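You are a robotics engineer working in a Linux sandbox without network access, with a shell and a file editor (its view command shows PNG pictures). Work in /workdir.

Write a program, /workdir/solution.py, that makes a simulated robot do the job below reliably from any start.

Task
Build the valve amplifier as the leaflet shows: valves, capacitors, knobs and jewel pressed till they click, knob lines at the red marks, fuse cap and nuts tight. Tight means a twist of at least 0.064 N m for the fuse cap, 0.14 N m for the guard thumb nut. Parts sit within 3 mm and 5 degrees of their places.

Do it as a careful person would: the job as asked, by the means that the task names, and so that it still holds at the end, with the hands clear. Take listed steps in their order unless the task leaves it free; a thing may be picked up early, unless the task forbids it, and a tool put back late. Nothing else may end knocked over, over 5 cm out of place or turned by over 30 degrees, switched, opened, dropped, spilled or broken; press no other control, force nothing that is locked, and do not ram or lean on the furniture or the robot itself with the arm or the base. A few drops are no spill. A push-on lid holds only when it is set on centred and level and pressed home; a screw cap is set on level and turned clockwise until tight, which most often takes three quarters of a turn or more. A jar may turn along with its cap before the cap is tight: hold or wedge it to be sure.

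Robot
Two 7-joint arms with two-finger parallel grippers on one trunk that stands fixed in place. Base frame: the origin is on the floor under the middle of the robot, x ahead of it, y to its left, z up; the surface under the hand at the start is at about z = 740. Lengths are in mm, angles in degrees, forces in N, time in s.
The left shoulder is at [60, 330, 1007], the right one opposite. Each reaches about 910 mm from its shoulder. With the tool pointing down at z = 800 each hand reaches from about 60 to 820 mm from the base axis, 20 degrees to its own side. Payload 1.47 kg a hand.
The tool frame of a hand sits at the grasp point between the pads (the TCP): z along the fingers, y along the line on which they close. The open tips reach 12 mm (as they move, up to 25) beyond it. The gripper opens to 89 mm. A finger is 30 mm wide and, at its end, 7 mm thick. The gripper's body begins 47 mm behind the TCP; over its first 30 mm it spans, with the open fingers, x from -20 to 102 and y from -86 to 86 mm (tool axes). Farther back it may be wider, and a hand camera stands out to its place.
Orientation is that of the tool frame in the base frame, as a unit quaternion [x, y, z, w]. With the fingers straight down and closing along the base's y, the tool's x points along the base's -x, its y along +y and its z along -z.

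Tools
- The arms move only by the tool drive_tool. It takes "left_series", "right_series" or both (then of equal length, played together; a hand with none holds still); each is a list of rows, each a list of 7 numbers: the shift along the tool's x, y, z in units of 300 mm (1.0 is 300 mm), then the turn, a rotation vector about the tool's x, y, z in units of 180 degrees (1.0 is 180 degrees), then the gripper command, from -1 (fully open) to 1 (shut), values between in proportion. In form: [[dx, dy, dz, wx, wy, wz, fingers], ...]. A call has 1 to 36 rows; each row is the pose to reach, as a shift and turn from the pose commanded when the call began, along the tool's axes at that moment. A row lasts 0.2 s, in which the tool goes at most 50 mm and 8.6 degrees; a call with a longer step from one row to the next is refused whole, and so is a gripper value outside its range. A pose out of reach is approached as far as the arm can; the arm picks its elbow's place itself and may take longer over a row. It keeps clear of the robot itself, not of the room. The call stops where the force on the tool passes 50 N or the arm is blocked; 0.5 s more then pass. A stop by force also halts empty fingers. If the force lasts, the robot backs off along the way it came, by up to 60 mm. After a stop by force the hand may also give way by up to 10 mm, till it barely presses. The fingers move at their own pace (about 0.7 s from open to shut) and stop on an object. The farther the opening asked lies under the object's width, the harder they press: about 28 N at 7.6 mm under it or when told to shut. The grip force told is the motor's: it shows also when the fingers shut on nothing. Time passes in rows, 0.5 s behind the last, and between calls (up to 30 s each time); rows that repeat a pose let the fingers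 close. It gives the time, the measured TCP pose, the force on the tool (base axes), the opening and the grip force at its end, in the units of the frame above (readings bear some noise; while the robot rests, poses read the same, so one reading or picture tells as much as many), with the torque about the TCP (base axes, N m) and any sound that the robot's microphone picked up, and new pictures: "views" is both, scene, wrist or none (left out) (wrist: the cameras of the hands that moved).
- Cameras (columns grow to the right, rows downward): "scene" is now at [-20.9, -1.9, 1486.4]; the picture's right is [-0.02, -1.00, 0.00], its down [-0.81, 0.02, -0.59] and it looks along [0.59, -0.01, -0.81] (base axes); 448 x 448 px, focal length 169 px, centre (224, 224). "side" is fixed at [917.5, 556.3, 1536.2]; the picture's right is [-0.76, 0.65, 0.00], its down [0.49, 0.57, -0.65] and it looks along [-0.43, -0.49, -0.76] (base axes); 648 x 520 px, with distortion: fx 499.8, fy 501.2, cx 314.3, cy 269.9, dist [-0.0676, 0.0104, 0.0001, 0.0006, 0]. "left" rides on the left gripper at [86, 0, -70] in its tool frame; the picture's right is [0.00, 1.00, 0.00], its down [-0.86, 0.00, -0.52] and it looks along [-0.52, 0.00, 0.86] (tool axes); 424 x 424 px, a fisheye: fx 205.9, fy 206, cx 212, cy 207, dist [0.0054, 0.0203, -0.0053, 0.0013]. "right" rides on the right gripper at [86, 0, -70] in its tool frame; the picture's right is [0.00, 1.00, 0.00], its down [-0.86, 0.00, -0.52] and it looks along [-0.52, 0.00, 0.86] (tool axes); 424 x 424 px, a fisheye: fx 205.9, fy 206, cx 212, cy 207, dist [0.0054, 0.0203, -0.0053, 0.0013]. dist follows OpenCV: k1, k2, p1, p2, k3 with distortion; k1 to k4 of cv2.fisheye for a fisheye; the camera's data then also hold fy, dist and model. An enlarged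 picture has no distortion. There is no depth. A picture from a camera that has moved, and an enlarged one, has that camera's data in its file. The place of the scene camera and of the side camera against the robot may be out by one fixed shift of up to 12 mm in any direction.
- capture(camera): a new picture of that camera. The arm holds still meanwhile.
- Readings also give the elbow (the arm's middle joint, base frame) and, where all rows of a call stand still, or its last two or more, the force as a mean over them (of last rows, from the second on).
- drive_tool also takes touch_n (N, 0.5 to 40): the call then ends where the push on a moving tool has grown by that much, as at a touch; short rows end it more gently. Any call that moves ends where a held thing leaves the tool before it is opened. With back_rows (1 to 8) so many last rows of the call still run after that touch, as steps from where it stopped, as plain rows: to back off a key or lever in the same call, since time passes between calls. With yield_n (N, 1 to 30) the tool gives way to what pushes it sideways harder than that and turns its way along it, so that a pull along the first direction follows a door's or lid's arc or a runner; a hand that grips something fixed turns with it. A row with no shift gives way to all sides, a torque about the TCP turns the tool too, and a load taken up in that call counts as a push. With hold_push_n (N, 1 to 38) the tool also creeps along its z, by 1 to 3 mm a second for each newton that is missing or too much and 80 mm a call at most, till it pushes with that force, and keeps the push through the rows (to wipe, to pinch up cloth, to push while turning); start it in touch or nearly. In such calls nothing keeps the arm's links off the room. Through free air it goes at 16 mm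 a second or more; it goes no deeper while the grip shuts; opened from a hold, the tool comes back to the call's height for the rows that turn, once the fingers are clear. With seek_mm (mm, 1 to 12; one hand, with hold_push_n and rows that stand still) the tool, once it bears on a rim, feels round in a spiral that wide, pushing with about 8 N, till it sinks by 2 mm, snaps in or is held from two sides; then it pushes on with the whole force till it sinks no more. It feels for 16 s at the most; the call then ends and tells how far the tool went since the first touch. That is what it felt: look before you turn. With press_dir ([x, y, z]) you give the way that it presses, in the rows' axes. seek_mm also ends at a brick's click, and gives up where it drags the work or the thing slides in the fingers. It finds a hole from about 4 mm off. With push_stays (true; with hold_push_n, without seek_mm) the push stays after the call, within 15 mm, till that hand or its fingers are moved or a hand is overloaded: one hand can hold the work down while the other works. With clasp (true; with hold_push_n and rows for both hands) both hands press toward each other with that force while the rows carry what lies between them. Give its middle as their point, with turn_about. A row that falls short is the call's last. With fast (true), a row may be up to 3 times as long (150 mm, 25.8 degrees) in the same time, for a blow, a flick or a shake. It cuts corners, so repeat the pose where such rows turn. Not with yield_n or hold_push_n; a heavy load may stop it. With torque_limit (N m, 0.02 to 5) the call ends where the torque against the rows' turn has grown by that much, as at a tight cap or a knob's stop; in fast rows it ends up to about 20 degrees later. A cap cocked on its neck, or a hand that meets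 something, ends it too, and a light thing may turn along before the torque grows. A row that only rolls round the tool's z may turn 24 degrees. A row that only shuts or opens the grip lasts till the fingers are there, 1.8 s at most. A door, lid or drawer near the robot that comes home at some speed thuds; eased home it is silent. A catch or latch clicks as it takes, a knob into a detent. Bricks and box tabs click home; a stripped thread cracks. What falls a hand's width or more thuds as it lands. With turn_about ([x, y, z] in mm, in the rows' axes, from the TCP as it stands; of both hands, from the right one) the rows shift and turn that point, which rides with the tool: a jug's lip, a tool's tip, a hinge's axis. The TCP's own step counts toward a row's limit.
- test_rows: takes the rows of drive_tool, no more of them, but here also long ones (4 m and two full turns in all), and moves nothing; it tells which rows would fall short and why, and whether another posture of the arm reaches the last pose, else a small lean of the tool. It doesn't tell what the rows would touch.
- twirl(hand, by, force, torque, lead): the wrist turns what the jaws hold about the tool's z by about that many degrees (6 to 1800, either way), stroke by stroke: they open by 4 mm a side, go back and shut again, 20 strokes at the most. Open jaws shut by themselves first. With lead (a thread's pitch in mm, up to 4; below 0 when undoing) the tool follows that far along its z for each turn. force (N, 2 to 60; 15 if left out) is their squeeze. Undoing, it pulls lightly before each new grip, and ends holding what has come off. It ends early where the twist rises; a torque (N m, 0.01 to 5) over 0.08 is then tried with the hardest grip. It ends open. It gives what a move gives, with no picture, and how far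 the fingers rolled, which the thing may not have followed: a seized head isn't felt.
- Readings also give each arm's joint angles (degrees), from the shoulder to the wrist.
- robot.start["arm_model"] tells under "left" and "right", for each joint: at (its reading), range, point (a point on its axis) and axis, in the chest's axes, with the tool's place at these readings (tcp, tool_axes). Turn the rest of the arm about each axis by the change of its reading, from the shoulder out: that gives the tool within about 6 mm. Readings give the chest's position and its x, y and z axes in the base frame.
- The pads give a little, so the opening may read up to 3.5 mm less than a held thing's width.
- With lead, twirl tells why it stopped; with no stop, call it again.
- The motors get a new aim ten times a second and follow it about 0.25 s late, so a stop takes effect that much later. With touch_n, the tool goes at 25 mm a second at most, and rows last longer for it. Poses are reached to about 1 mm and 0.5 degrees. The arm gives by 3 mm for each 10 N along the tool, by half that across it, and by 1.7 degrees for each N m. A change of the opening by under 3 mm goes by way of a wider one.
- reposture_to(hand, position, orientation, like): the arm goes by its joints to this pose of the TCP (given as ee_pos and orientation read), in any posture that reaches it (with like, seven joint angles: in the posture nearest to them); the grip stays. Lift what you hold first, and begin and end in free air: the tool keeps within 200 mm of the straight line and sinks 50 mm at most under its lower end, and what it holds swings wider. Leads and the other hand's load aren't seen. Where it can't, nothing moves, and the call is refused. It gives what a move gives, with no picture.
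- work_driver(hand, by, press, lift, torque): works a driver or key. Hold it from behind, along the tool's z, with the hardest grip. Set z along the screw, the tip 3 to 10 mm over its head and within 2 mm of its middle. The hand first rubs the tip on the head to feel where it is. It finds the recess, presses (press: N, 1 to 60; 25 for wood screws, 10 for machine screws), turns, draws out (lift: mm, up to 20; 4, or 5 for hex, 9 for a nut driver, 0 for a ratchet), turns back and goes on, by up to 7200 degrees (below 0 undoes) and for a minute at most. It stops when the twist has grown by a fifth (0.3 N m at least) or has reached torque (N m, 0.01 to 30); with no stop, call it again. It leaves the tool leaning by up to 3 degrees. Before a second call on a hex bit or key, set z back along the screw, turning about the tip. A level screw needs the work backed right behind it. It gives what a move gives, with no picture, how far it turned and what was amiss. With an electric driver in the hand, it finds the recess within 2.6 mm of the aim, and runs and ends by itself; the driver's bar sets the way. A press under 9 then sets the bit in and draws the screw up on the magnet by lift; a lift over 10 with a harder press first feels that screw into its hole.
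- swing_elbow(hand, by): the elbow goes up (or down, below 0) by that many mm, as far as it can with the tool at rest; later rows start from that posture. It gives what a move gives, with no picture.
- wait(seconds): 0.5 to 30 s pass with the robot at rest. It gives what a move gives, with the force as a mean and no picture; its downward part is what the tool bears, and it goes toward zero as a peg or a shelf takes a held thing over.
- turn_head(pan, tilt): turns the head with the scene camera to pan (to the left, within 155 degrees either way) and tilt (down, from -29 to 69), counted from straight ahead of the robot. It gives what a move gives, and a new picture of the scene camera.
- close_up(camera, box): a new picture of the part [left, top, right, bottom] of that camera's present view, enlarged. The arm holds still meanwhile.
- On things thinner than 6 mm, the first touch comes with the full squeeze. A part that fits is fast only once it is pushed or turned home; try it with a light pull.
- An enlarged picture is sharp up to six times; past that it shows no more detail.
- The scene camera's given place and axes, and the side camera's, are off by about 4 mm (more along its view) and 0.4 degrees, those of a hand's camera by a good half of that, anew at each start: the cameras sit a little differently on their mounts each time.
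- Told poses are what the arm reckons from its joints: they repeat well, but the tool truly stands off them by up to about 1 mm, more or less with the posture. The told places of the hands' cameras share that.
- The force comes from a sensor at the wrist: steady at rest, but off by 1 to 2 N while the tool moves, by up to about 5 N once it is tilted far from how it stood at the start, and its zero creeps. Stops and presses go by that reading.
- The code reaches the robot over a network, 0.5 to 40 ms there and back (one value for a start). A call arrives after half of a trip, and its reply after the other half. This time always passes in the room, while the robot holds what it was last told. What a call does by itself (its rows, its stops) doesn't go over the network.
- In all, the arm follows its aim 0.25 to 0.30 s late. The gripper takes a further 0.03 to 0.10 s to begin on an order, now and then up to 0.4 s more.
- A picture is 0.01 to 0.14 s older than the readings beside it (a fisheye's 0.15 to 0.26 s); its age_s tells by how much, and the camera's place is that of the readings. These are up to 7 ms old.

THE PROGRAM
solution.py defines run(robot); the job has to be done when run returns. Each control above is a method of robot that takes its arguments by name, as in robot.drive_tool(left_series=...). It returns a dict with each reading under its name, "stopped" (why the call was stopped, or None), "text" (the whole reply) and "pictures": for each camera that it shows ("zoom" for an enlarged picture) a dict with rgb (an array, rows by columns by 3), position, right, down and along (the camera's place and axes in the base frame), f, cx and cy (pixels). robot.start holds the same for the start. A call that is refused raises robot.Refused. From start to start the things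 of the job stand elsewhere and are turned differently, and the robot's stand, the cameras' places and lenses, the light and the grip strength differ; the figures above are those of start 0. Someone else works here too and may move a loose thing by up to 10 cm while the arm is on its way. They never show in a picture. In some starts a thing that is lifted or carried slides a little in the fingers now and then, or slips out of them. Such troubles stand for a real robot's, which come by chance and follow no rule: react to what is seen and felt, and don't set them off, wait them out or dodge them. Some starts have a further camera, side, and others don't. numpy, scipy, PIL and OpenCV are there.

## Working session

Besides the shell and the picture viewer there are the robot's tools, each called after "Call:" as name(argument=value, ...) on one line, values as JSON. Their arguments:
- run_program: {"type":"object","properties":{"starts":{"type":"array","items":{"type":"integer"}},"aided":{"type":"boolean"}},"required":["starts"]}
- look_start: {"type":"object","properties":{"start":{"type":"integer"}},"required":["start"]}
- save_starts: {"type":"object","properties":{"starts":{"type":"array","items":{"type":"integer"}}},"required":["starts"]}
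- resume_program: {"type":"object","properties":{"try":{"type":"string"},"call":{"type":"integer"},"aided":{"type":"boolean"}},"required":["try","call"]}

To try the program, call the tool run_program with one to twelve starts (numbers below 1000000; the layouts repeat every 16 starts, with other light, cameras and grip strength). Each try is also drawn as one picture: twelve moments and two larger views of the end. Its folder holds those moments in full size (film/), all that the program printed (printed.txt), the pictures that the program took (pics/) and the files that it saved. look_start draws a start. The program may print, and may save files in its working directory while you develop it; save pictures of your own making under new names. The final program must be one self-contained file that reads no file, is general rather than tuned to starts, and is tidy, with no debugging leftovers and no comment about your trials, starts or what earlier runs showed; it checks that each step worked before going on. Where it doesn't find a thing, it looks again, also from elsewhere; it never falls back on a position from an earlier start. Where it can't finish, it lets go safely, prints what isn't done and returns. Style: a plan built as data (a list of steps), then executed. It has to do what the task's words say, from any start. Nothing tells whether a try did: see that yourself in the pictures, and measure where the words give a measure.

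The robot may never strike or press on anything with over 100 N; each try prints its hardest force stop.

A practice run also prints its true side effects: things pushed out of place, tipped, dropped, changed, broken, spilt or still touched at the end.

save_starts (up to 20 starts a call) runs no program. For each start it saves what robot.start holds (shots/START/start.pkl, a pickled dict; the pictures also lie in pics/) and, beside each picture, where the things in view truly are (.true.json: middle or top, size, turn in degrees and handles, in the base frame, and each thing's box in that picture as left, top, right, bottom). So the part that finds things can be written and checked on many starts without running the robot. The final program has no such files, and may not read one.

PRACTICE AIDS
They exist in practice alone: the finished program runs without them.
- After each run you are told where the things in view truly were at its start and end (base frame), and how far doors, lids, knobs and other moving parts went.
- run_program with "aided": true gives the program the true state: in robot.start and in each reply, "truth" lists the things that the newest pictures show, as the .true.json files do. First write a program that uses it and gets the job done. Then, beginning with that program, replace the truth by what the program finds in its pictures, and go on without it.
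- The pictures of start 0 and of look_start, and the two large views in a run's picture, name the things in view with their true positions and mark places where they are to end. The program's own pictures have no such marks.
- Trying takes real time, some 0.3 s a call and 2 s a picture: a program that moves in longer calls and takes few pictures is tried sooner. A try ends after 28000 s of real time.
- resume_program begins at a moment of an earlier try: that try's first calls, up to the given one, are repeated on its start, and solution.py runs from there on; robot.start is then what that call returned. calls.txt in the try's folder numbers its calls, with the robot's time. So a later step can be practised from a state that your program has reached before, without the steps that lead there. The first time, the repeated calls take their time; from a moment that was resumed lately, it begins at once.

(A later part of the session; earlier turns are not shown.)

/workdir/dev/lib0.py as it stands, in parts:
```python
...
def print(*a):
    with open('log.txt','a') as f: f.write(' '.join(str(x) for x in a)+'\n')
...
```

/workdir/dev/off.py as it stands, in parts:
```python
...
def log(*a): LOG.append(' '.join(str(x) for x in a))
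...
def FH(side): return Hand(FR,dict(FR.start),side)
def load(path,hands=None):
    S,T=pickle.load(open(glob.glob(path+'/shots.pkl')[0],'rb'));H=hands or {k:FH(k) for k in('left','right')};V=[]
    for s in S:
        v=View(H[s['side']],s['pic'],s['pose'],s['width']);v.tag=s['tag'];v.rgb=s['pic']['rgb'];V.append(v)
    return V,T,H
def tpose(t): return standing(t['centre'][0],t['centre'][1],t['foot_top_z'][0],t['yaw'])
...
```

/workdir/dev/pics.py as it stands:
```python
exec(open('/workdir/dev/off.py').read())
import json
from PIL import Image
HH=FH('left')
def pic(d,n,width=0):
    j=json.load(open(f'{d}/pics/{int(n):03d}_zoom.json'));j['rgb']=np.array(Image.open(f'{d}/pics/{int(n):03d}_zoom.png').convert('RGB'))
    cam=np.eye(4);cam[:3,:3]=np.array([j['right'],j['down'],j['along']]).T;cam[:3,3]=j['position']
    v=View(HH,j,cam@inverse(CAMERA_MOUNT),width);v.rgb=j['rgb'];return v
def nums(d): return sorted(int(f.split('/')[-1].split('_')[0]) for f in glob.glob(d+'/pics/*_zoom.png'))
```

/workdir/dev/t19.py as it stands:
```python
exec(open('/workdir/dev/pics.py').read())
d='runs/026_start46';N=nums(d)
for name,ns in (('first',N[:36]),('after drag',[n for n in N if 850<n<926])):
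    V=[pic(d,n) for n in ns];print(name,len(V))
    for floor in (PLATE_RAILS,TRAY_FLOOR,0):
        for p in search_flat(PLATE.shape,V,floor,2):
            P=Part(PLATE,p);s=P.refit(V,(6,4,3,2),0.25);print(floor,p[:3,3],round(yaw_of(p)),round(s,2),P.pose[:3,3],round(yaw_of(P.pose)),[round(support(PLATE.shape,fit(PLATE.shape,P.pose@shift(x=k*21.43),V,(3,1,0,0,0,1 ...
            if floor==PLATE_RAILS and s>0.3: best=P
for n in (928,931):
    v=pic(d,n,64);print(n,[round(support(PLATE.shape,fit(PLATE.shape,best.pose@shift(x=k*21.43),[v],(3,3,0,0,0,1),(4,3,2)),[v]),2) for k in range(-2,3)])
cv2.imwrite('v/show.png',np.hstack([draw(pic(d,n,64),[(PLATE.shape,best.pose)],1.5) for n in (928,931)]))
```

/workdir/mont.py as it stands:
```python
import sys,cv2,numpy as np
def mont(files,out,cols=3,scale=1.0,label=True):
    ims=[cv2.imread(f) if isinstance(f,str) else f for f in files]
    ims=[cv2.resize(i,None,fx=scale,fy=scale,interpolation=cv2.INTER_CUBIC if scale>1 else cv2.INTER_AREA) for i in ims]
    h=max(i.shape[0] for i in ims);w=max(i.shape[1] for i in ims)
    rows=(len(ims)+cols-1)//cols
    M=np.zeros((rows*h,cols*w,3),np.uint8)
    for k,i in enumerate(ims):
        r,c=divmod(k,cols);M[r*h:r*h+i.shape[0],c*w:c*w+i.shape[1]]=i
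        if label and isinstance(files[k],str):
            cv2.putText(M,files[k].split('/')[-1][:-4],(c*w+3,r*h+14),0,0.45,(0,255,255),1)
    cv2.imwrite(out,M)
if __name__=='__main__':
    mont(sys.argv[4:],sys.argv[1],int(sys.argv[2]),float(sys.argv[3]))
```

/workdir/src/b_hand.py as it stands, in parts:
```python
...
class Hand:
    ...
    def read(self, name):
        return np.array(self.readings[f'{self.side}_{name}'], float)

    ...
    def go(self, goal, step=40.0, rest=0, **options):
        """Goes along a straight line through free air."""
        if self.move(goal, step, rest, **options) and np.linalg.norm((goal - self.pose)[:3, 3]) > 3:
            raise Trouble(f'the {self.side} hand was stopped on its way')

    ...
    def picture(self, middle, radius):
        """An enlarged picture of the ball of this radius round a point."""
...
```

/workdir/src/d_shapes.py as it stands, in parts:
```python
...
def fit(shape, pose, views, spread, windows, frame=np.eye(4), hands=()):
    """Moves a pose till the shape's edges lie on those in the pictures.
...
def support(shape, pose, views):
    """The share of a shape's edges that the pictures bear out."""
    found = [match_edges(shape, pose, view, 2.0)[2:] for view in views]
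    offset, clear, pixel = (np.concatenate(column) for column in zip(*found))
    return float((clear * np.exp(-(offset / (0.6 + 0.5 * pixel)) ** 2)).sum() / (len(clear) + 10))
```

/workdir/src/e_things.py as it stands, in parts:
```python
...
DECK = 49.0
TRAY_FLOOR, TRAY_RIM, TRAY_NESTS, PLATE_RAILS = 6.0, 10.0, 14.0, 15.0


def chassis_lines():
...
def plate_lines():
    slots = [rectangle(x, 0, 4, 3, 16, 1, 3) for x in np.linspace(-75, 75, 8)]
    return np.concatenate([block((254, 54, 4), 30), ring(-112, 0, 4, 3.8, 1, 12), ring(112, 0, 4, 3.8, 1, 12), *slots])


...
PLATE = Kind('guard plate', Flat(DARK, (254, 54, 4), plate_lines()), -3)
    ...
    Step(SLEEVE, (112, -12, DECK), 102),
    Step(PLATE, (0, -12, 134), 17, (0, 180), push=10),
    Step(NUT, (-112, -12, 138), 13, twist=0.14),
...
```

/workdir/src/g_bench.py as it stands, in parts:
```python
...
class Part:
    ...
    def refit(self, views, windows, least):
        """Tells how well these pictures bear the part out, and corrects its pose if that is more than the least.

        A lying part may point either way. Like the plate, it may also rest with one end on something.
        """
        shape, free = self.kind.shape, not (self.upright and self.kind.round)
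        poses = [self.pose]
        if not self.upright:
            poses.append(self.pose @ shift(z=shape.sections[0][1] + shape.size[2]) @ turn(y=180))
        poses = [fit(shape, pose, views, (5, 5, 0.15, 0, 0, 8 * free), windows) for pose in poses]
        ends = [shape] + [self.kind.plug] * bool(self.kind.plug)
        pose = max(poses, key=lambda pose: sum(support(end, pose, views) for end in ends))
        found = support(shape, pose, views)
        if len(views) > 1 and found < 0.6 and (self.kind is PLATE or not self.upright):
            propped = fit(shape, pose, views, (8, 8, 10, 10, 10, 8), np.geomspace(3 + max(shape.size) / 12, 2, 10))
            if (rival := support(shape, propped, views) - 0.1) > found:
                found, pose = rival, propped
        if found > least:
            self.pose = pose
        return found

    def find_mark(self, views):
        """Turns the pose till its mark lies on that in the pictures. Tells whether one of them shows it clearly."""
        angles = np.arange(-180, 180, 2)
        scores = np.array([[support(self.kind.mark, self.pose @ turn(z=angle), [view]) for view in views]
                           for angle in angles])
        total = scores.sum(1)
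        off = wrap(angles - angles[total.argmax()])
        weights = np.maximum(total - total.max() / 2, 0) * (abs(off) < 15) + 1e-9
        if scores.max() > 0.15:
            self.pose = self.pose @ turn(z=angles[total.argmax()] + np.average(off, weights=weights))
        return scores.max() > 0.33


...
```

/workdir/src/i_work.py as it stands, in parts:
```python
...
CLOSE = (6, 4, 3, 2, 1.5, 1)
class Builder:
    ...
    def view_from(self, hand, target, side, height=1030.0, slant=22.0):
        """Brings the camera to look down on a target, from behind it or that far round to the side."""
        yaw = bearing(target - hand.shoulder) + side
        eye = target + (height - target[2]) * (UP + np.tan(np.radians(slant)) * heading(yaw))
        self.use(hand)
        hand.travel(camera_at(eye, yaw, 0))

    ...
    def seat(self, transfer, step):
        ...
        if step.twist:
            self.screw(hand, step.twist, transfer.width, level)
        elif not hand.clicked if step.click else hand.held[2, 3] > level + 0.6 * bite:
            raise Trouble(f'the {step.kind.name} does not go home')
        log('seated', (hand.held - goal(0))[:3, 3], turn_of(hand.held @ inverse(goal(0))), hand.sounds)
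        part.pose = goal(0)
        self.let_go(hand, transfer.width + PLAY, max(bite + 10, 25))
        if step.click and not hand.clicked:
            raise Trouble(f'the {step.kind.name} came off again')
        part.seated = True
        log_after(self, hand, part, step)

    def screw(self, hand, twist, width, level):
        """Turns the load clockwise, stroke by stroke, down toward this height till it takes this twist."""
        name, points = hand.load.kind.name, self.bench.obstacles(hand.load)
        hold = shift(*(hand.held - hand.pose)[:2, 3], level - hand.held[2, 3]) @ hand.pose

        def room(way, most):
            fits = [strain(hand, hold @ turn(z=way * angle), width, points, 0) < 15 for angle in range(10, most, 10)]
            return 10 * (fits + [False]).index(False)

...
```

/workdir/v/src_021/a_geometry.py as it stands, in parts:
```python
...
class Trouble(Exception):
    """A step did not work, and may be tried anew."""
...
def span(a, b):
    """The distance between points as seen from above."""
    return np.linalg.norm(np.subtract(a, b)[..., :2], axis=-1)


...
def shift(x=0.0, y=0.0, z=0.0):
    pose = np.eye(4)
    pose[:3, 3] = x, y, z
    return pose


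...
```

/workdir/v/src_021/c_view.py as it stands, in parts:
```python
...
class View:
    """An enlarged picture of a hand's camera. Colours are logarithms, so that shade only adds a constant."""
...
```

```bash
cd /workdir && cat > dev/t21.py <<'E'
exec(open('/workdir/dev/off.py').read())
import re
for d in sorted(glob.glob('runs/02[015]_start*')):
    L=open(d+'/log.txt').read().splitlines();on=False;tags=[]
    for i,l in enumerate(L):
        if l.startswith('STEP'): on='guard plate' in l
        if on and (l.startswith('confirm') and 'guard plate' in l or l.startswith('after')):
            tags.append((int(re.search(r'#(\d+) picture',L[i-1])[1]),l[:12]))
    for t,name in tags[:3]:
        s=pickle.load(open(f'{d}/shots/{t:04d}.pkl','rb'));h=FH(s['side']);h.camera=s['camera']
        v=View(h,s['pic'],s['pose'],s['width'])
        tr=[x for x in s['truth'] if 'guard plate' in x['name']]
        if not tr: continue
        p=fit(PLATE.shape,tpose(tr[0]),[v],(5,5,0.15,0,0,8),(6,4,3,2,1.5,1))
        print(d[5:],t,name.ljust(12),(p-tpose(tr[0]))[:3,3],np.array([support(PLATE.shape,p@shift(x=k*150/7),[v]) for k in range(-4,5)]))
E
python3 dev/t21.py; python3 dev/t19.py | tail -12
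```

```text
020_start32 781 confirm guar [-0.04  0.14  0.04] [0.4  0.46 0.51 0.59 0.79 0.6  0.57 0.53 0.49]
020_start32 784 confirm last [0.   1.28 0.11] [0.42 0.45 0.52 0.59 0.76 0.64 0.6  0.59 0.55]
020_start33 721 confirm guar [-0.26  0.31  0.05] [0.41 0.47 0.52 0.59 0.8  0.61 0.58 0.53 0.5 ]
020_start33 724 confirm last [-0.5   1.09  0.07] [0.43 0.47 0.53 0.6  0.79 0.65 0.61 0.6  0.55]
020_start33 748 after suppor [-0.22  0.84  0.  ] [0.32 0.37 0.41 0.43 0.51 0.39 0.34 0.35 0.34]
020_start34 1046 confirm guar [-0.58  0.14  0.05] [0.47 0.49 0.53 0.61 0.81 0.62 0.6  0.54 0.51]
020_start34 1049 confirm last [-0.15  1.35  0.13] [0.42 0.45 0.51 0.57 0.72 0.63 0.58 0.58 0.55]
020_start34 1074 after suppor [0.27 0.53 0.05] [0.37 0.44 0.45 0.48 0.59 0.48 0.44 0.46 0.44]
020_start35 704 confirm guar [0.41 1.46 0.07] [0.43 0.47 0.52 0.6  0.76 0.61 0.59 0.53 0.5 ]
020_start35 707 confirm last [0.37 1.8  0.07] [0.44 0.49 0.52 0.58 0.75 0.63 0.6  0.58 0.57]
020_start35 811 confirm guar [-1.    2.63  0.01] [0.15 0.17 0.21 0.21 0.28 0.22 0.21 0.22 0.25]
020_start37 1031 confirm guar [ 0.4  -0.03  0.04] [0.49 0.52 0.59 0.64 0.82 0.65 0.62 0.57 0.53]
020_start37 1034 confirm last [1.22 1.16 0.13] [0.4  0.46 0.48 0.54 0.67 0.62 0.57 0.55 0.53]
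020_start37 1058 after suppor [-0.91 -0.19  0.02] [0.29 0.29 0.34 0.37 0.42 0.39 0.36 0.37 0.38]
021_start38 755 confirm guar [-0.42  0.85  0.04] [0.41 0.47 0.53 0.6  0.81 0.61 0.59 0.54 0.5 ]
021_start38 758 confirm last [-0.27  1.42  0.08] [0.41 0.47 0.57 0.6  0.79 0.67 0.63 0.63 0.58]
021_start38 788 after suppor [-0.57  1.5   0.03] [0.33 0.36 0.37 0.44 0.51 0.42 0.38 0.38 0.38]
021_start39 893 confirm guar [ 0.24 -0.3   0.05] [0.46 0.49 0.56 0.62 0.81 0.62 0.6  0.55 0.51]
021_start39 896 confirm last [0.39 0.83 0.11] [0.44 0.45 0.5  0.56 0.7  0.6  0.55 0.54 0.51]
021_start39 925 after suppor [-0.68 -0.49  0.03] [0.29 0.29 0.35 0.38 0.48 0.43 0.39 0.43 0.41]
021_start40 682 confirm guar [0.21 0.35 0.06] [0.44 0.49 0.54 0.61 0.79 0.62 0.59 0.54 0.51]
021_start40 685 confirm last [0.08 0.26 0.07] [0.43 0.5  0.58 0.64 0.83 0.7  0.66 0.64 0.61]
021_start40 714 after suppor [-0.12  0.38  0.03] [0.31 0.34 0.38 0.41 0.51 0.46 0.45 0.46 0.45]
021_start41 769 confirm guar [-0.73 -0.32  0.06] [0.47 0.51 0.56 0.63 0.79 0.61 0.59 0.56 0.54]
021_start41 772 confirm last [-0.28  0.03  0.12] [0.43 0.52 0.57 0.61 0.75 0.69 0.63 0.63 0.6 ]
021_start41 877 confirm guar [-1.02 -0.36  0.06] [0.45 0.49 0.55 0.61 0.81 0.62 0.59 0.56 0.52]
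021_start42 733 confirm guar [-0.66 -0.67  0.03] [0.43 0.48 0.53 0.58 0.79 0.63 0.6  0.55 0.53]
021_start42 736 confirm last [-0.09  1.07  0.11] [0.4  0.46 0.53 0.57 0.72 0.62 0.57 0.58 0.56]
021_start42 771 confirm guar [ 0.02 -1.45  0.05] [0.44 0.47 0.53 0.59 0.78 0.62 0.6  0.56 0.53]
021_start43 837 confirm guar [-0.46 -0.09  0.06] [0.46 0.52 0.55 0.62 0.79 0.62 0.6  0.55 0.51]
021_start43 840 confirm last [0.14 0.75 0.15] [0.4  0.4  0.47 0.51 0.59 0.55 0.51 0.5  0.47]
021_start43 870 after suppor [-0.69 -0.18  0.03] [0.36 0.39 0.42 0.45 0.53 0.49 0.45 0.45 0.46]
021_start44 943 confirm guar [ 0.32 -0.4   0.07] [0.43 0.48 0.52 0.58 0.78 0.61 0.57 0.53 0.49]
021_start44 946 confirm last [-0.24 -0.25  0.05] [0.41 0.52 0.54 0.6  0.81 0.66 0.63 0.61 0.57]
021_start44 975 after suppor [-0.9   0.35  0.04] [0.27 0.32 0.35 0.4  0.48 0.44 0.42 0.42 0.41]
021_start45 799 confirm guar [0.5  2.15 0.06] [0.44 0.5  0.54 0.6  0.81 0.63 0.6  0.55 0.51]
021_start45 802 confirm last [0.77 1.81 0.13] [0.39 0.46 0.53 0.58 0.7  0.62 0.6  0.59 0.55]
021_start45 831 after suppor [0.68 1.17 0.07] [0.32 0.36 0.38 0.45 0.54 0.44 0.39 0.4  0.39]
025_start42 751 confirm guar [ 0.07 -0.6   0.05] [0.42 0.47 0.5  0.58 0.76 0.59 0.56 0.52 0.5 ]
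025_start42 754 confirm last [-0.33  1.65  0.1 ] [0.45 0.47 0.51 0.55 0.69 0.57 0.53 0.53 0.47]
025_start42 786 after suppor [-1.44 -0.63  0.03] [0.36 0.4  0.41 0.45 0.51 0.47 0.44 0.39 0.38]
6.0 [768. 162. 746.] -96 0.52 [768.25 162.74 752.27] -95 [0.41, 0.47, 0.62, 0.47, 0.42]
0 [768. 162. 740.] 84 0.52 [768.25 162.75 752.28] 85 [0.42, 0.47, 0.62, 0.47, 0.41]
0 [768. 162. 740.] -96 0.52 [768.25 162.75 752.28] -95 [0.41, 0.47, 0.62, 0.47, 0.42]
after drag 36
15.0 [756. 192. 755.] 84 0.54 [757.21 192.64 752.51] 85 [0.41, 0.48, 0.64, 0.48, 0.43]
15.0 [756. 192. 755.] -96 0.54 [757.21 192.64 752.51] -95 [0.43, 0.48, 0.64, 0.48, 0.41]
6.0 [756. 192. 746.] 84 0.54 [757.21 192.63 752.48] 85 [0.4, 0.48, 0.64, 0.48, 0.43]
6.0 [756. 192. 746.] -96 0.54 [757.21 192.63 752.48] -95 [0.43, 0.48, 0.64, 0.48, 0.4]
0 [759. 192. 740.] 84 0.54 [757.19 192.64 752.47] 85 [0.41, 0.48, 0.64, 0.48, 0.43]
0 [759. 192. 740.] -96 0.54 [757.19 192.64 752.47] -95 [0.43, 0.48, 0.64, 0.48, 0.41]
928 [0.55, 0.62, 0.83, 0.63, 0.58]
931 [0.57, 0.62, 0.79, 0.67, 0.63]
```

```bash
cd /workdir && cp -r src v/src_026 && python3 - <<'E'
import re
def sub(f,a,b):
    s=open(f).read();assert s.count(a)==1,(f,a,s.count(a));open(f,'w').write(s.replace(a,b))
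sub('src/e_things.py',"TRAY_FLOOR, TRAY_RIM, TRAY_NESTS, PLATE_RAILS = 6.0, 10.0, 14.0, 15.0\n","TRAY_FLOOR, TRAY_RIM, TRAY_NESTS, PLATE_RAILS = 6.0, 10.0, 14.0, 15.0\nSLOT_PITCH = 150 / 7\n")
sub('src/e_things.py',"for x in np.linspace(-75, 75, 8)]","for x in SLOT_PITCH * np.arange(-3.5, 4)]")
sub('src/e_things.py',"(0, 180), push=10)","(0, 180), push=2)")
sub('src/g_bench.py',"""        A lying part may point either way. Like the plate, it may also rest with one end on something.
""","""        A lying part may point either way, and the plate looks much the same some slots along.
        Both may also rest with one end on something.
""")
sub('src/g_bench.py',"""        ends = [shape] +""","""        if self.kind is PLATE:
            poses = [poses[0] @ shift(x=slots * SLOT_PITCH) for slots in range(-4, 5)]
        ends = [shape] +""")
sub('src/g_bench.py',"        if scores.max() > 0.15:","        if (best := scores.max(initial=0)) > 0.15:")
sub('src/g_bench.py',"        return scores.max() > 0.33","        return best > 0.33")
sub('src/i_work.py',"""            raise Trouble(f'the {step.kind.name} came off again')
""","""            raise Trouble(f'the {step.kind.name} came off again')
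        if step.kind is PLATE:
            self.check_place(hand, part)
""")
sub('src/i_work.py',"""    def screw(self""","""    def check_place(self, hand, part):
        \"\"\"Looks whether a part lies where it was let go. The plate can tip in the fingers without being felt.\"\"\"
        place = part.middle
        self.view_from(hand, place, 0, height=1130, slant=5)
        seen = part.refit([hand.picture(place, 150)], CLOSE, 0.25) > 0.25
        log('check', part.middle - place, part.refit([hand.picture(place, 150)], CLOSE, 0.25))
        if not seen or span(part.middle, place) > 5:
            raise Trouble(f'the {part.kind.name} is not in its place')

    def screw(self""")
E
./dv.sh /workdir/runs/021_start42/state14.pkl 15; cat build.py
```

```text
"""final build: strips the log lines"""
import glob,re,py_compile
L=[]
for f in sorted(glob.glob('/workdir/src/[a-j]_*.py')): L+=open(f).read().rstrip('\n').split('\n')+['','']
out=[l for l in L if not re.match(r'\s*log(_\w+)?\(',l) and not l.endswith('# dev')]
open('/workdir/solution.py','w').write('\n'.join(out).rstrip('\n')+'\n');py_compile.compile('/workdir/solution.py',doraise=True)
print(len(out),'lines; longest',max(map(len,out)))
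```

Call:
resume_program(try="021_start42", call=729, aided=true)

```text
start 42: the program ran to its end; ended at 1107 s after 41 calls; force stops 0; side effects: none; picture: runs/027_start42/film.png
truly, at the start (base frame, mm): amplifier chassis middle [609.0, -10.0, 815.0], turned 163.0 degrees; guard plate middle [754.0, 316.0, 757.0], turned -87.0 degrees; transformer cover middle [668.0, 402.0, 771.0], turned -94.0 degrees; fuse middle [600.0, 224.0, 762.0], turned -87.0 degrees; spacer sleeve middle [675.0, 288.0, 788.0], turned -87.0 degrees; spacer sleeve middle [678.0, 228.0, 788.0], turned -87.0 degrees; fuse cap middle [572.0, 258.0, 757.0], turned -132.0 degrees; guard thumb nut middle [426.0, 356.0, 747.0], turned -30.0 degrees; guard thumb nut middle [465.0, 308.0, 747.0], turned 47.0 degrees; large valve middle [786.0, -178.0, 776.0], turned 97.0 degrees; small valve middle [651.0, -180.0, 767.0], turned 28.0 degrees; capacitor middle [633.0, -369.0, 773.0], turned 19.0 degrees; pointer knob middle [596.0, -264.0, 755.0], turned -70.0 degrees; large valve middle [879.0, -313.0, 776.0], turned 100.0 degrees; small valve middle [641.0, -309.0, 773.0], turned 137.0 degrees; capacitor middle [695.0, -444.0, 773.0], turned -145.0 degrees
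truly, at the end (base frame, mm): amplifier chassis middle [544.0, 6.0, 815.0], turned 153.0 degrees; guard plate middle [549.0, 17.0, 876.0], turned -27.0 degrees; transformer cover middle [517.0, -48.0, 814.0], turned -27.0 degrees; spacer sleeve middle [649.0, -34.0, 831.0], turned -177.0 degrees; spacer sleeve middle [450.0, 68.0, 831.0], turned -86.0 degrees; fuse cap middle [487.0, 114.0, 814.0], turned 103.0 degrees; guard thumb nut middle [426.0, 356.0, 747.0], turned -30.0 degrees; guard thumb nut middle [465.0, 308.0, 747.0], turned 47.0 degrees; large valve middle [569.0, 8.0, 826.0], turned 154.0 degrees; small valve middle [493.0, 48.0, 817.0], turned 154.0 degrees; capacitor middle [586.0, -82.0, 819.0], turned -54.0 degrees; pointer knob middle [545.0, 85.0, 800.0], turned 152.0 degrees; large valve middle [530.0, 29.0, 825.0], turned 154.0 degrees; small valve middle [608.0, -10.0, 817.0], turned 151.0 degrees; capacitor middle [447.0, -12.0, 817.0], turned -172.0 degrees; pointer knob middle [607.0, 53.0, 800.0], turned 153.0 degrees
```

```bash
cd /workdir && grep -vE '^   #' runs/027_start42/log.txt | cut -c1-150 | tail -32; ls runs/027_start42/shots | tail -3; cat dev/show.py
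```

```text
STATE 14 call 729 wall 174
STEP ['guard plate'] 1059.0
confirm guard plate [-0.23 -0.56  0.02] support 0.8 [753.53 315.04 755.19]
transfer guard plate left True 4.1 lean 0 0 [549.06  16.17 874.  ]
confirm last guard plate [0.11 0.54 0.13] -0.0 support 0.7
chassis [-0.42 -0.12 -0.  ] 0.02 support 0.53
chassis [ 0.14  0.5  -0.  ] -0.0 support 0.53
   INHAND err [-0.71 -0.29 -0.18] tilt 0 0.1 yaw 
aligned [ 0.34 -0.    3.02] [ 0.32 -0.28  0.01]
   sink 154.0 [ 0.1  0.1 -0.3]
   sink 152.4 [-0.4 -0.2  0.1]
   sink 151.1 [-0.3 -0.3  0.2]
   sink 149.6 [-0.1 -0.2  0.1]
   sink 148.0 [-0.1 -0.2 -0.3]
   sink 146.5 [-0.8 -0.3 -0.1]
   sink 146.5 [-0.8 -0.3 -0.1]
   sink 146.5 [-0.8 -0.3 -0.1]
   sink 135.9 [-0.3 -0.2  0. ]
   sink 134.8 [-0.1 -0.1 -0.6]
   sink 134.4 [-0.1 -0.3  2.8]
entered [ 0.3  -0.03  0.42]
seated [ 0.3  -0.03  0.42] [ 0.23 -0.14  0.13] []
check [-0.68 -0.82  0.04] 0.4625184254836167
after support 0.45 TRUTH [  0.  -12.5 136. ] foot 134.0 tilt 0 yaw -180
STATE 98 call 768 wall 224
STATE 99 call 768 wall 224
0765.pkl
0766.pkl
0768.pkl
import sys,pickle,cv2,numpy as np
sys.path.insert(0,'/workdir')
exec(open('/workdir/dev/off.py').read())
def shot(d,n):
    s=pickle.load(open(f'{d}/shots/{int(n):04d}.pkl','rb'));h=FH(s['side']);h.camera=s['camera']
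    v=View(h,s['pic'],s['pose'],s['width']);v.rgb=s['pic']['rgb'];v.s=s;return v
if __name__=='__main__':
    d=sys.argv[1];ims=[];plain='-p' in sys.argv
    for n in [a for a in sys.argv[2:] if a!='-p']:
        v=shot(d,n);s=v.s
        items=[] if plain else [(KINDS[k].shape,p) for k,p,se in s['parts'] if not (s['load'] and False)]+([(CHASSIS,s['chassis'])] if s['chassis'] is not None else [])
        if s['load'] and not plain: items.append((KINDS[s['load'][0]].shape,s['pose']@s['load'][1]))
        im=draw(v,items,scale=1.0);im=cv2.resize(im,(500,500));cv2.putText(im,n,(5,20),0,.7,(255,255,0),2);ims.append(im)
    c=min(len(ims),3);ims+=[0*ims[0]]*(-len(ims)%c)
    cv2.imwrite('v/show.png',np.vstack([np.hstack(ims[i:i+c]) for i in range(0,len(ims),c)]))
```

```bash
cd /workdir && python3 dev/show.py runs/027_start42 765 768
```

```text
(no output)
```

View /workdir/v/show.png

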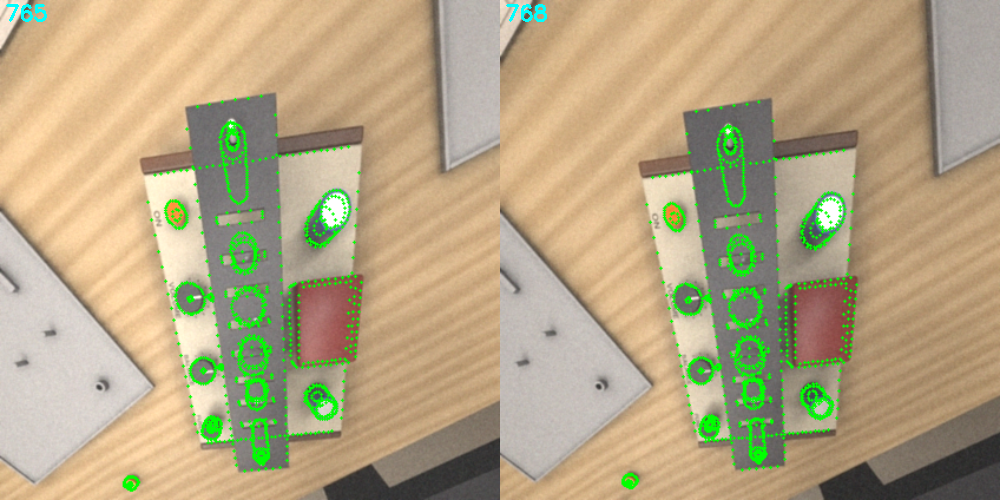

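```bash
cd /workdir && python3 build.py && cp solution.py v/final_028.py
```

```text
1680 lines; longest 120
```

Call:
run_program(starts=[52,53,54,55,56,57,58,62])

```text
start 52: the program ran to its end; ended at 1896 s after 1191 calls; force stops 0; side effects: none; picture: runs/028_start52/film.png
truly, at the start (base frame, mm): amplifier chassis middle [557.0, -19.0, 815.0], turned -26.0 degrees; guard plate middle [800.0, 285.0, 757.0], turned -90.0 degrees; transformer cover middle [712.0, 360.0, 771.0], turned -90.0 degrees; fuse middle [642.0, 200.0, 762.0], turned -90.0 degrees; spacer sleeve middle [720.0, 260.0, 788.0], turned -90.0 degrees; spacer sleeve middle [720.0, 200.0, 788.0], turned -90.0 degrees; fuse cap middle [540.0, 260.0, 751.0], turned -19.0 degrees; guard thumb nut middle [589.0, 497.0, 747.0], turned 76.0 degrees; guard thumb nut middle [449.0, 384.0, 747.0], turned 41.0 degrees; large valve middle [794.0, -95.0, 776.0], turned -137.0 degrees; small valve middle [688.0, -242.0, 773.0], turned -71.0 degrees; capacitor middle [725.0, -410.0, 774.0], turned -87.0 degrees; pointer knob middle [645.0, -270.0, 755.0], turned -57.0 degrees; large valve middle [937.0, -311.0, 776.0], turned 4.0 degrees; small valve middle [720.0, -339.0, 773.0], turned -32.0 degrees; capacitor middle [896.0, -407.0, 767.0], turned -25.0 degrees
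truly, at the end (base frame, mm): amplifier chassis middle [538.0, 6.0, 815.0], turned -22.0 degrees; guard plate middle [534.0, -6.0, 876.0], turned -22.0 degrees; transformer cover middle [560.0, 61.0, 814.0], turned -21.0 degrees; fuse middle [605.0, -96.0, 805.0], turned 164.0 degrees; spacer sleeve middle [429.0, 35.0, 831.0], turned -178.0 degrees; spacer sleeve middle [637.0, -46.0, 831.0], turned -106.0 degrees; fuse cap middle [605.0, -96.0, 814.0], turned -105.0 degrees; guard thumb nut middle [637.0, -47.0, 885.0], turned -23.0 degrees; guard thumb nut middle [429.0, 36.0, 885.0], turned 35.0 degrees; large valve middle [512.0, 1.0, 825.0], turned -22.0 degrees; small valve middle [473.0, 17.0, 817.0], turned -20.0 degrees; capacitor middle [487.0, 90.0, 818.0], turned -157.0 degrees; pointer knob middle [479.0, -47.0, 800.0], turned -26.0 degrees; large valve middle [553.0, -16.0, 825.0], turned -21.0 degrees; small valve middle [592.0, -31.0, 816.0], turned -21.0 degrees; capacitor middle [632.0, 33.0, 818.0], turned -62.0 degrees
The amplifier is built.

start 53: the program ran to its end; ended at 2020 s after 1262 calls; force stops 0; side effects: none; picture: runs/028_start53/film.png
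truly, at the start (base frame, mm): amplifier chassis middle [697.0, -74.0, 815.0], turned 8.0 degrees; guard plate middle [821.0, 241.0, 757.0], turned -88.0 degrees; transformer cover middle [729.0, 328.0, 771.0], turned 71.0 degrees; fuse middle [666.0, 149.0, 762.0], turned -88.0 degrees; spacer sleeve middle [742.0, 212.0, 788.0], turned -88.0 degrees; spacer sleeve middle [744.0, 152.0, 788.0], turned -88.0 degrees; fuse cap middle [708.0, 249.0, 757.0], turned -107.0 degrees; guard thumb nut middle [633.0, 362.0, 753.0], turned 6.0 degrees; guard thumb nut middle [572.0, 260.0, 747.0], turned 22.0 degrees; large valve middle [862.0, -288.0, 776.0], turned -1.0 degrees; small valve middle [717.0, -247.0, 767.0], turned -34.0 degrees; capacitor middle [686.0, -422.0, 773.0], turned -137.0 degrees; pointer knob middle [662.0, -284.0, 755.0], turned 85.0 degrees; large valve middle [889.0, -382.0, 776.0], turned -56.0 degrees; small valve middle [709.0, -375.0, 773.0], turned -35.0 degrees; capacitor middle [814.0, -462.0, 773.0], turned 120.0 degrees
truly, at the end (base frame, mm): amplifier chassis middle [536.0, -52.0, 815.0], turned 27.0 degrees; guard plate middle [543.0, -63.0, 876.0], turned 27.0 degrees; transformer cover middle [509.0, 1.0, 814.0], turned 27.0 degrees; fuse middle [658.0, -70.0, 805.0], turned -122.0 degrees; spacer sleeve middle [442.0, -114.0, 831.0], turned 139.0 degrees; spacer sleeve middle [642.0, -12.0, 831.0], turned -69.0 degrees; fuse cap middle [657.0, -70.0, 814.0], turned -38.0 degrees; guard thumb nut middle [642.0, -12.0, 885.0], turned -73.0 degrees; guard thumb nut middle [442.0, -114.0, 885.0], turned -49.0 degrees; large valve middle [523.0, -75.0, 825.0], turned 27.0 degrees; small valve middle [600.0, -36.0, 817.0],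 turned 27.0 degrees; capacitor middle [440.0, -34.0, 818.0], turned -155.0 degrees; pointer knob middle [599.0, -99.0, 800.0], turned 27.0 degrees; large valve middle [562.0, -55.0, 825.0], turned 28.0 degrees; small valve middle [486.0, -93.0, 816.0], turned 28.0 degrees; capacitor middle [579.0, 37.0, 818.0], turned 146.0 degrees
starting over: the large valve slipped out of the fingers
The amplifier is built.

start 54: the program ran to its end; ended at 2153 s after 1338 calls; force stops 0; side effects: none; picture: runs/028_start54/film.png
truly, at the start (base frame, mm): amplifier chassis middle [557.0, -34.0, 815.0], turned -67.0 degrees; guard plate middle [700.0, 285.0, 757.0], turned -90.0 degrees; transformer cover middle [612.0, 360.0, 771.0], turned -90.0 degrees; fuse middle [542.0, 200.0, 762.0], turned -90.0 degrees; spacer sleeve middle [620.0, 260.0, 788.0], turned -90.0 degrees; spacer sleeve middle [620.0, 200.0, 788.0], turned -90.0 degrees; fuse cap middle [406.0, 341.0, 751.0], turned 54.0 degrees; guard thumb nut middle [659.0, 470.0, 747.0], turned -84.0 degrees; guard thumb nut middle [520.0, 355.0, 753.0], turned -72.0 degrees; large valve middle [737.0, -172.0, 776.0], turned 40.0 degrees; small valve middle [600.0, -244.0, 773.0], turned 112.0 degrees; capacitor middle [640.0, -395.0, 773.0], turned -94.0 degrees; pointer knob middle [551.0, -233.0, 755.0], turned -169.0 degrees; large valve middle [783.0, -310.0, 755.0], turned -66.0 degrees; small valve middle [642.0, -346.0, 773.0], turned -91.0 degrees; capacitor middle [765.0, -404.0, 767.0], turned -164.0 degrees
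truly, at the end (base frame, mm): amplifier chassis middle [507.0, -34.0, 815.0], turned -65.0 degrees; guard plate middle [496.0, -39.0, 876.0], turned -65.0 degrees; transformer cover middle [561.0, -9.0, 814.0], turned -65.0 degrees; fuse middle [486.0, -154.0, 805.0], turned -140.0 degrees; spacer sleeve middle [544.0, -140.0, 831.0], turned -87.0 degrees; spacer sleeve middle [449.0, 62.0, 831.0], turned 139.0 degrees; fuse cap middle [486.0, -154.0, 814.0], turned -44.0 degrees; guard thumb nut middle [544.0, -140.0, 885.0], turned 146.0 degrees; guard thumb nut middle [449.0, 63.0, 885.0], turned -47.0 degrees; large valve middle [486.0, -19.0, 825.0], turned -65.0 degrees; small valve middle [468.0, 18.0, 817.0], turned -64.0 degrees; capacitor middle [528.0, 62.0, 818.0], turned -69.0 degrees; pointer knob middle [459.0, -95.0, 800.0], turned -66.0 degrees; large valve middle [504.0, -60.0, 825.0], turned -65.0 degrees; small valve middle [522.0, -97.0, 816.0], turned -66.0 degrees; capacitor middle [594.0, -79.0, 819.0], turned -19.0 degrees
starting over: the large valve is not where it was seen
starting over: the large valve is not where it was seen
starting over: the knob does not go into its seat
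The amplifier is built.

start 55: the program ran to its end; ended at 2139 s after 1243 calls; force stops 0; side effects: none; picture: runs/028_start55/film.png
truly, at the start (base frame, mm): amplifier chassis middle [559.0, -42.0, 815.0], turned 179.0 degrees; guard plate middle [769.0, 286.0, 757.0], turned -90.0 degrees; transformer cover middle [471.0, 173.0, 765.0], turned 132.0 degrees; fuse middle [611.0, 201.0, 762.0], turned -90.0 degrees; spacer sleeve middle [689.0, 261.0, 788.0], turned -90.0 degrees; spacer sleeve middle [689.0, 201.0, 788.0], turned -90.0 degrees; fuse cap middle [496.0, 281.0, 751.0], turned 75.0 degrees; guard thumb nut middle [441.0, 405.0, 747.0], turned 37.0 degrees; guard thumb nut middle [518.0, 346.0, 747.0], turned -155.0 degrees; large valve middle [800.0, -129.0, 776.0], turned 9.0 degrees; small valve middle [700.0, -198.0, 767.0], turned -20.0 degrees; capacitor middle [659.0, -435.0, 773.0], turned 67.0 degrees; pointer knob middle [627.0, -194.0, 749.0], turned 146.0 degrees; large valve middle [755.0, -344.0, 782.0], turned -126.0 degrees; small valve middle [684.0, -351.0, 773.0], turned -31.0 degrees; capacitor middle [843.0, -402.0, 752.0], turned 95.0 degrees
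truly, at the end (base frame, mm): amplifier chassis middle [531.0, -32.0, 815.0], turned 176.0 degrees; guard plate middle [531.0, -20.0, 876.0], turned -4.0 degrees; transformer cover middle [526.0, -93.0, 814.0], turned -4.0 degrees; fuse middle [435.0, 45.0, 805.0], turned 176.0 degrees; spacer sleeve middle [420.0, -12.0, 831.0], turned -65.0 degrees; spacer sleeve middle [643.0, -29.0, 831.0], turned -152.0 degrees; fuse cap middle [436.0, 45.0, 814.0], turned -9.0 degrees; guard thumb nut middle [643.0, -28.0, 885.0], turned 43.0 degrees; guard thumb nut middle [420.0, -13.0, 885.0], turned 111.0 degrees; large valve middle [510.0, -17.0, 825.0], turned 175.0 degrees; small valve middle [468.0, -14.0, 816.0], turned 176.0 degrees; capacitor middle [604.0, -98.0, 819.0], turned 18.0 degrees; pointer knob middle [501.0, 40.0, 800.0], turned 175.0 degrees; large valve middle [554.0, -20.0, 825.0], turned 177.0 degrees; small valve middle [595.0, -23.0, 817.0], turned 176.0 degrees; capacitor middle [449.0, -87.0, 818.0], turned 44.0 degrees
starting over: the large valve does not go home
starting over: the large valve slipped out of the fingers
starting over: the large valve is not where it was seen
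The amplifier is built.

start 56: the program ran to its end; ended at 1951 s after 1227 calls; force stops 0; side effects: none; picture: runs/028_start56/film.png
truly, at the start (base frame, mm): amplifier chassis middle [495.0, 30.0, 815.0], turned -161.0 degrees; guard plate middle [700.0, 335.0, 757.0], turned -90.0 degrees; transformer cover middle [612.0, 381.0, 771.0], turned 166.0 degrees; fuse middle [542.0, 250.0, 762.0], turned -90.0 degrees; spacer sleeve middle [620.0, 310.0, 788.0], turned -90.0 degrees; spacer sleeve middle [620.0, 250.0, 788.0], turned -90.0 degrees; fuse cap middle [400.0, 268.0, 751.0], turned 2.0 degrees; guard thumb nut middle [330.0, 369.0, 747.0], turned -51.0 degrees; guard thumb nut middle [482.0, 328.0, 747.0], turned 118.0 degrees; large valve middle [767.0, -288.0, 776.0], turned -28.0 degrees; small valve middle [621.0, -181.0, 773.0], turned 59.0 degrees; capacitor middle [579.0, -329.0, 773.0], turned 36.0 degrees; pointer knob middle [536.0, -192.0, 755.0], turned -149.0 degrees; large valve middle [691.0, -279.0, 782.0], turned -130.0 degrees; small valve middle [630.0, -303.0, 773.0], turned -71.0 degrees; capacitor middle [725.0, -362.0, 773.0], turned -74.0 degrees
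truly, at the end (base frame, mm): amplifier chassis middle [495.0, 31.0, 815.0], turned -161.0 degrees; guard plate middle [491.0, 43.0, 876.0], turned 19.0 degrees; transformer cover middle [515.0, -25.0, 814.0], turned 19.0 degrees; fuse middle [378.0, 64.0, 805.0], turned 108.0 degrees; spacer sleeve middle [385.0, 6.0, 831.0], turned -171.0 degrees; spacer sleeve middle [597.0, 78.0, 831.0], turned -131.0 degrees; fuse cap middle [378.0, 65.0, 814.0], turned -43.0 degrees; guard thumb nut middle [597.0, 78.0, 885.0], turned -79.0 degrees; guard thumb nut middle [385.0, 6.0, 885.0], turned 57.0 degrees; large valve middle [470.0, 37.0, 825.0], turned -160.0 degrees; small valve middle [430.0, 23.0, 817.0], turned -161.0 degrees; capacitor middle [588.0, -1.0, 818.0], turned 55.0 degrees; pointer knob middle [505.0, 108.0, 800.0], turned -161.0 degrees; large valve middle [511.0, 51.0, 825.0], turned -160.0 degrees; small valve middle [551.0, 65.0, 816.0], turned -159.0 degrees; capacitor middle [441.0, -51.0, 818.0], turned -145.0 degrees
starting over: the small valve slipped out of the fingers
starting over: the knob is not where it was seen
starting over: the guard plate slipped out of the fingers
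The amplifier is built.

start 57: the program ran to its end; ended at 1557 s after 934 calls; force stops 0; side effects: none; picture: runs/028_start57/film.png
truly, at the start (base frame, mm): amplifier chassis middle [425.0, -34.0, 815.0], turned -135.0 degrees; guard plate middle [650.0, 285.0, 757.0], turned -90.0 degrees; transformer cover middle [663.0, 93.0, 765.0], turned 83.0 degrees; fuse middle [492.0, 200.0, 762.0], turned -90.0 degrees; spacer sleeve middle [570.0, 260.0, 788.0], turned -90.0 degrees; spacer sleeve middle [570.0, 200.0, 788.0], turned -90.0 degrees; fuse cap middle [466.0, 299.0, 757.0], turned 17.0 degrees; guard thumb nut middle [452.0, 475.0, 747.0], turned -143.0 degrees; guard thumb nut middle [357.0, 335.0, 747.0], turned 158.0 degrees; large valve middle [686.0, -134.0, 776.0], turned -112.0 degrees; small valve middle [588.0, -238.0, 773.0], turned 62.0 degrees; capacitor middle [593.0, -427.0, 773.0], turned 26.0 degrees; pointer knob middle [534.0, -246.0, 755.0], turned -68.0 degrees; large valve middle [793.0, -341.0, 776.0], turned -36.0 degrees; small valve middle [590.0, -351.0, 773.0], turned -105.0 degrees; capacitor middle [775.0, -431.0, 767.0], turned -55.0 degrees
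truly, at the end (base frame, mm): amplifier chassis middle [425.0, -34.0, 815.0], turned -135.0 degrees; guard plate middle [416.0, -26.0, 876.0], turned -135.0 degrees; transformer cover middle [468.0, -76.0, 814.0], turned 45.0 degrees; fuse middle [305.0, -55.0, 805.0], turned 150.0 degrees; spacer sleeve middle [495.0, 55.0, 831.0], turned -180.0 degrees; spacer sleeve middle [337.0, -104.0, 831.0], turned -90.0 degrees; fuse cap middle [305.0, -55.0, 814.0], turned -17.0 degrees; guard thumb nut middle [337.0, -105.0, 885.0], turned 47.0 degrees; guard thumb nut middle [495.0, 54.0, 885.0], turned 169.0 degrees; large valve middle [430.0, -8.0, 825.0], turned -135.0 degrees; small valve middle [460.0, 22.0, 817.0], turned -136.0 degrees; capacitor middle [522.0, -20.0, 818.0], turned 131.0 degrees; pointer knob middle [350.0, -9.0, 800.0], turned -133.0 degrees; large valve middle [399.0, -39.0, 825.0], turned -135.0 degrees; small valve middle [370.0, -70.0, 816.0], turned -134.0 degrees; capacitor middle [412.0, -131.0, 818.0], turned -55.0 degrees
The amplifier is built.

start 58: the program ran to its end; ended at 1752 s after 1063 calls; force stops 0; side effects: none; picture: runs/028_start58/film.png
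truly, at the start (base frame, mm): amplifier chassis middle [609.0, -10.0, 815.0], turned 163.0 degrees; guard plate middle [754.0, 316.0, 757.0], turned -87.0 degrees; transformer cover middle [668.0, 402.0, 771.0], turned -94.0 degrees; fuse middle [600.0, 224.0, 762.0], turned -87.0 degrees; spacer sleeve middle [675.0, 288.0, 788.0], turned -87.0 degrees; spacer sleeve middle [678.0, 228.0, 788.0], turned -87.0 degrees; fuse cap middle [572.0, 258.0, 757.0], turned -132.0 degrees; guard thumb nut middle [426.0, 356.0, 747.0], turned -30.0 degrees; guard thumb nut middle [465.0, 308.0, 747.0], turned 47.0 degrees; large valve middle [786.0, -178.0, 776.0], turned 97.0 degrees; small valve middle [651.0, -180.0, 767.0], turned 28.0 degrees; capacitor middle [633.0, -369.0, 773.0], turned 19.0 degrees; pointer knob middle [596.0, -264.0, 755.0], turned -70.0 degrees; large valve middle [879.0, -313.0, 776.0], turned 100.0 degrees; small valve middle [641.0, -309.0, 773.0], turned 137.0 degrees; capacitor middle [695.0, -444.0, 773.0], turned -145.0 degrees
truly, at the end (base frame, mm): amplifier chassis middle [542.0, 7.0, 815.0], turned 155.0 degrees; guard plate middle [548.0, 18.0, 876.0], turned -25.0 degrees; transformer cover middle [517.0, -48.0, 814.0], turned 155.0 degrees; spacer sleeve middle [649.0, -29.0, 831.0], turned -175.0 degrees; spacer sleeve middle [446.0, 65.0, 831.0], turned -96.0 degrees; fuse cap middle [481.0, 113.0, 814.0], turned 113.0 degrees; guard thumb nut middle [649.0, -29.0, 885.0], turned -41.0 degrees; guard thumb nut middle [445.0, 65.0, 885.0], turned -26.0 degrees; large valve middle [568.0, 11.0, 825.0], turned 156.0 degrees; small valve middle [490.0, 46.0, 816.0], turned 157.0 degrees; capacitor middle [588.0, -80.0, 818.0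], turned -51.0 degrees; pointer knob middle [540.0, 85.0, 800.0], turned 154.0 degrees; large valve middle [528.0, 29.0, 825.0], turned 156.0 degrees; small valve middle [606.0, -7.0, 817.0], turned 154.0 degrees; capacitor middle [446.0, -15.0, 818.0], turned -170.0 degrees; pointer knob middle [603.0, 56.0, 800.0], turned 155.0 degrees
starting over: the transformer cover is not where it was seen
The amplifier is built.

start 62: the program ran to its end; ended at 2124 s after 1698 calls; force stops 0; side effects: none; picture: runs/028_start62/film.png
truly, at the start (base frame, mm): amplifier chassis middle [540.0, -125.0, 815.0], turned -8.0 degrees; guard plate middle [765.0, 163.0, 757.0], turned -95.0 degrees; transformer cover middle [684.0, 246.0, 771.0], turned -95.0 degrees; fuse middle [600.0, 93.0, 762.0], turned -95.0 degrees; spacer sleeve middle [683.0, 145.0, 788.0], turned -95.0 degrees; spacer sleeve middle [678.0, 86.0, 788.0], turned -95.0 degrees; fuse cap middle [647.0, 185.0, 757.0], turned -107.0 degrees; guard thumb nut middle [497.0, 274.0, 747.0], turned 29.0 degrees; guard thumb nut middle [592.0, 212.0, 753.0], turned -104.0 degrees; large valve middle [814.0, -383.0, 776.0], turned -85.0 degrees; small valve middle [647.0, -305.0, 773.0], turned -179.0 degrees; capacitor middle [667.0, -443.0, 773.0], turned 136.0 degrees; pointer knob middle [571.0, -313.0, 755.0], turned -110.0 degrees; large valve middle [879.0, -422.0, 776.0], turned 61.0 degrees; small valve middle [685.0, -386.0, 773.0], turned -87.0 degrees; capacitor middle [825.0, -458.0, 767.0], turned 107.0 degrees
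truly, at the end (base frame, mm): amplifier chassis middle [475.0, -86.0, 815.0], turned 0.0 degrees; guard plate middle [765.0, 163.0, 757.0], turned -95.0 degrees; transformer cover middle [476.0, -27.0, 814.0], turned 180.0 degrees; fuse middle [600.0, 93.0, 762.0], turned -95.0 degrees; spacer sleeve middle [683.0, 145.0, 788.0], turned -95.0 degrees; spacer sleeve middle [678.0, 86.0, 788.0], turned -95.0 degrees; fuse cap middle [647.0, 185.0, 757.0], turned -107.0 degrees; guard thumb nut middle [497.0, 274.0, 747.0], turned 29.0 degrees; guard thumb nut middle [592.0, 212.0, 753.0], turned -104.0 degrees; large valve middle [453.0, -101.0, 825.0], turned 0.0 degrees; small valve middle [502.0, -138.0, 798.0], turned -43.0 degrees; capacitor middle [398.0, -26.0, 818.0], turned 91.0 degrees; pointer knob middle [571.0, -313.0, 755.0], turned -110.0 degrees; large valve middle [497.0, -100.0, 825.0], turned 0.0 degrees; small valve middle [411.0, -99.0, 816.0], turned -2.0 degrees; capacitor middle [554.0, -27.0, 819.0], turned 81.0 degrees
starting over: the capacitor slipped out of the fingers
starting over: the small valve slipped out of the fingers
starting over: the small valve is not where it was seen
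starting over: the small valve is not where it was seen
starting over: the small valve is not where it was seen
starting over: the small valve is not where it was seen
starting over: the small valve is not where it was seen
starting over: the small valve is not where it was seen
starting over: the small valve is not where it was seen
starting over: the small valve is not where it was seen
starting over: the small valve is not where it was seen
starting over: the small valve is not where it was seen
starting over: the small valve is not where it was seen
starting over: the small valve is not where it was seen
starting over: the small valve is not where it was seen
starting over: the small valve is not where it was seen
Giving up: it did not work after many tries. Not done: fit a small valve, fit a fuse, fit a fuse cap, fit a jewel, fit a knob, fit a knob, fit a sleeve, fit a sleeve, fit a guard plate, fit a thumb nut, fit a thumb nut
```

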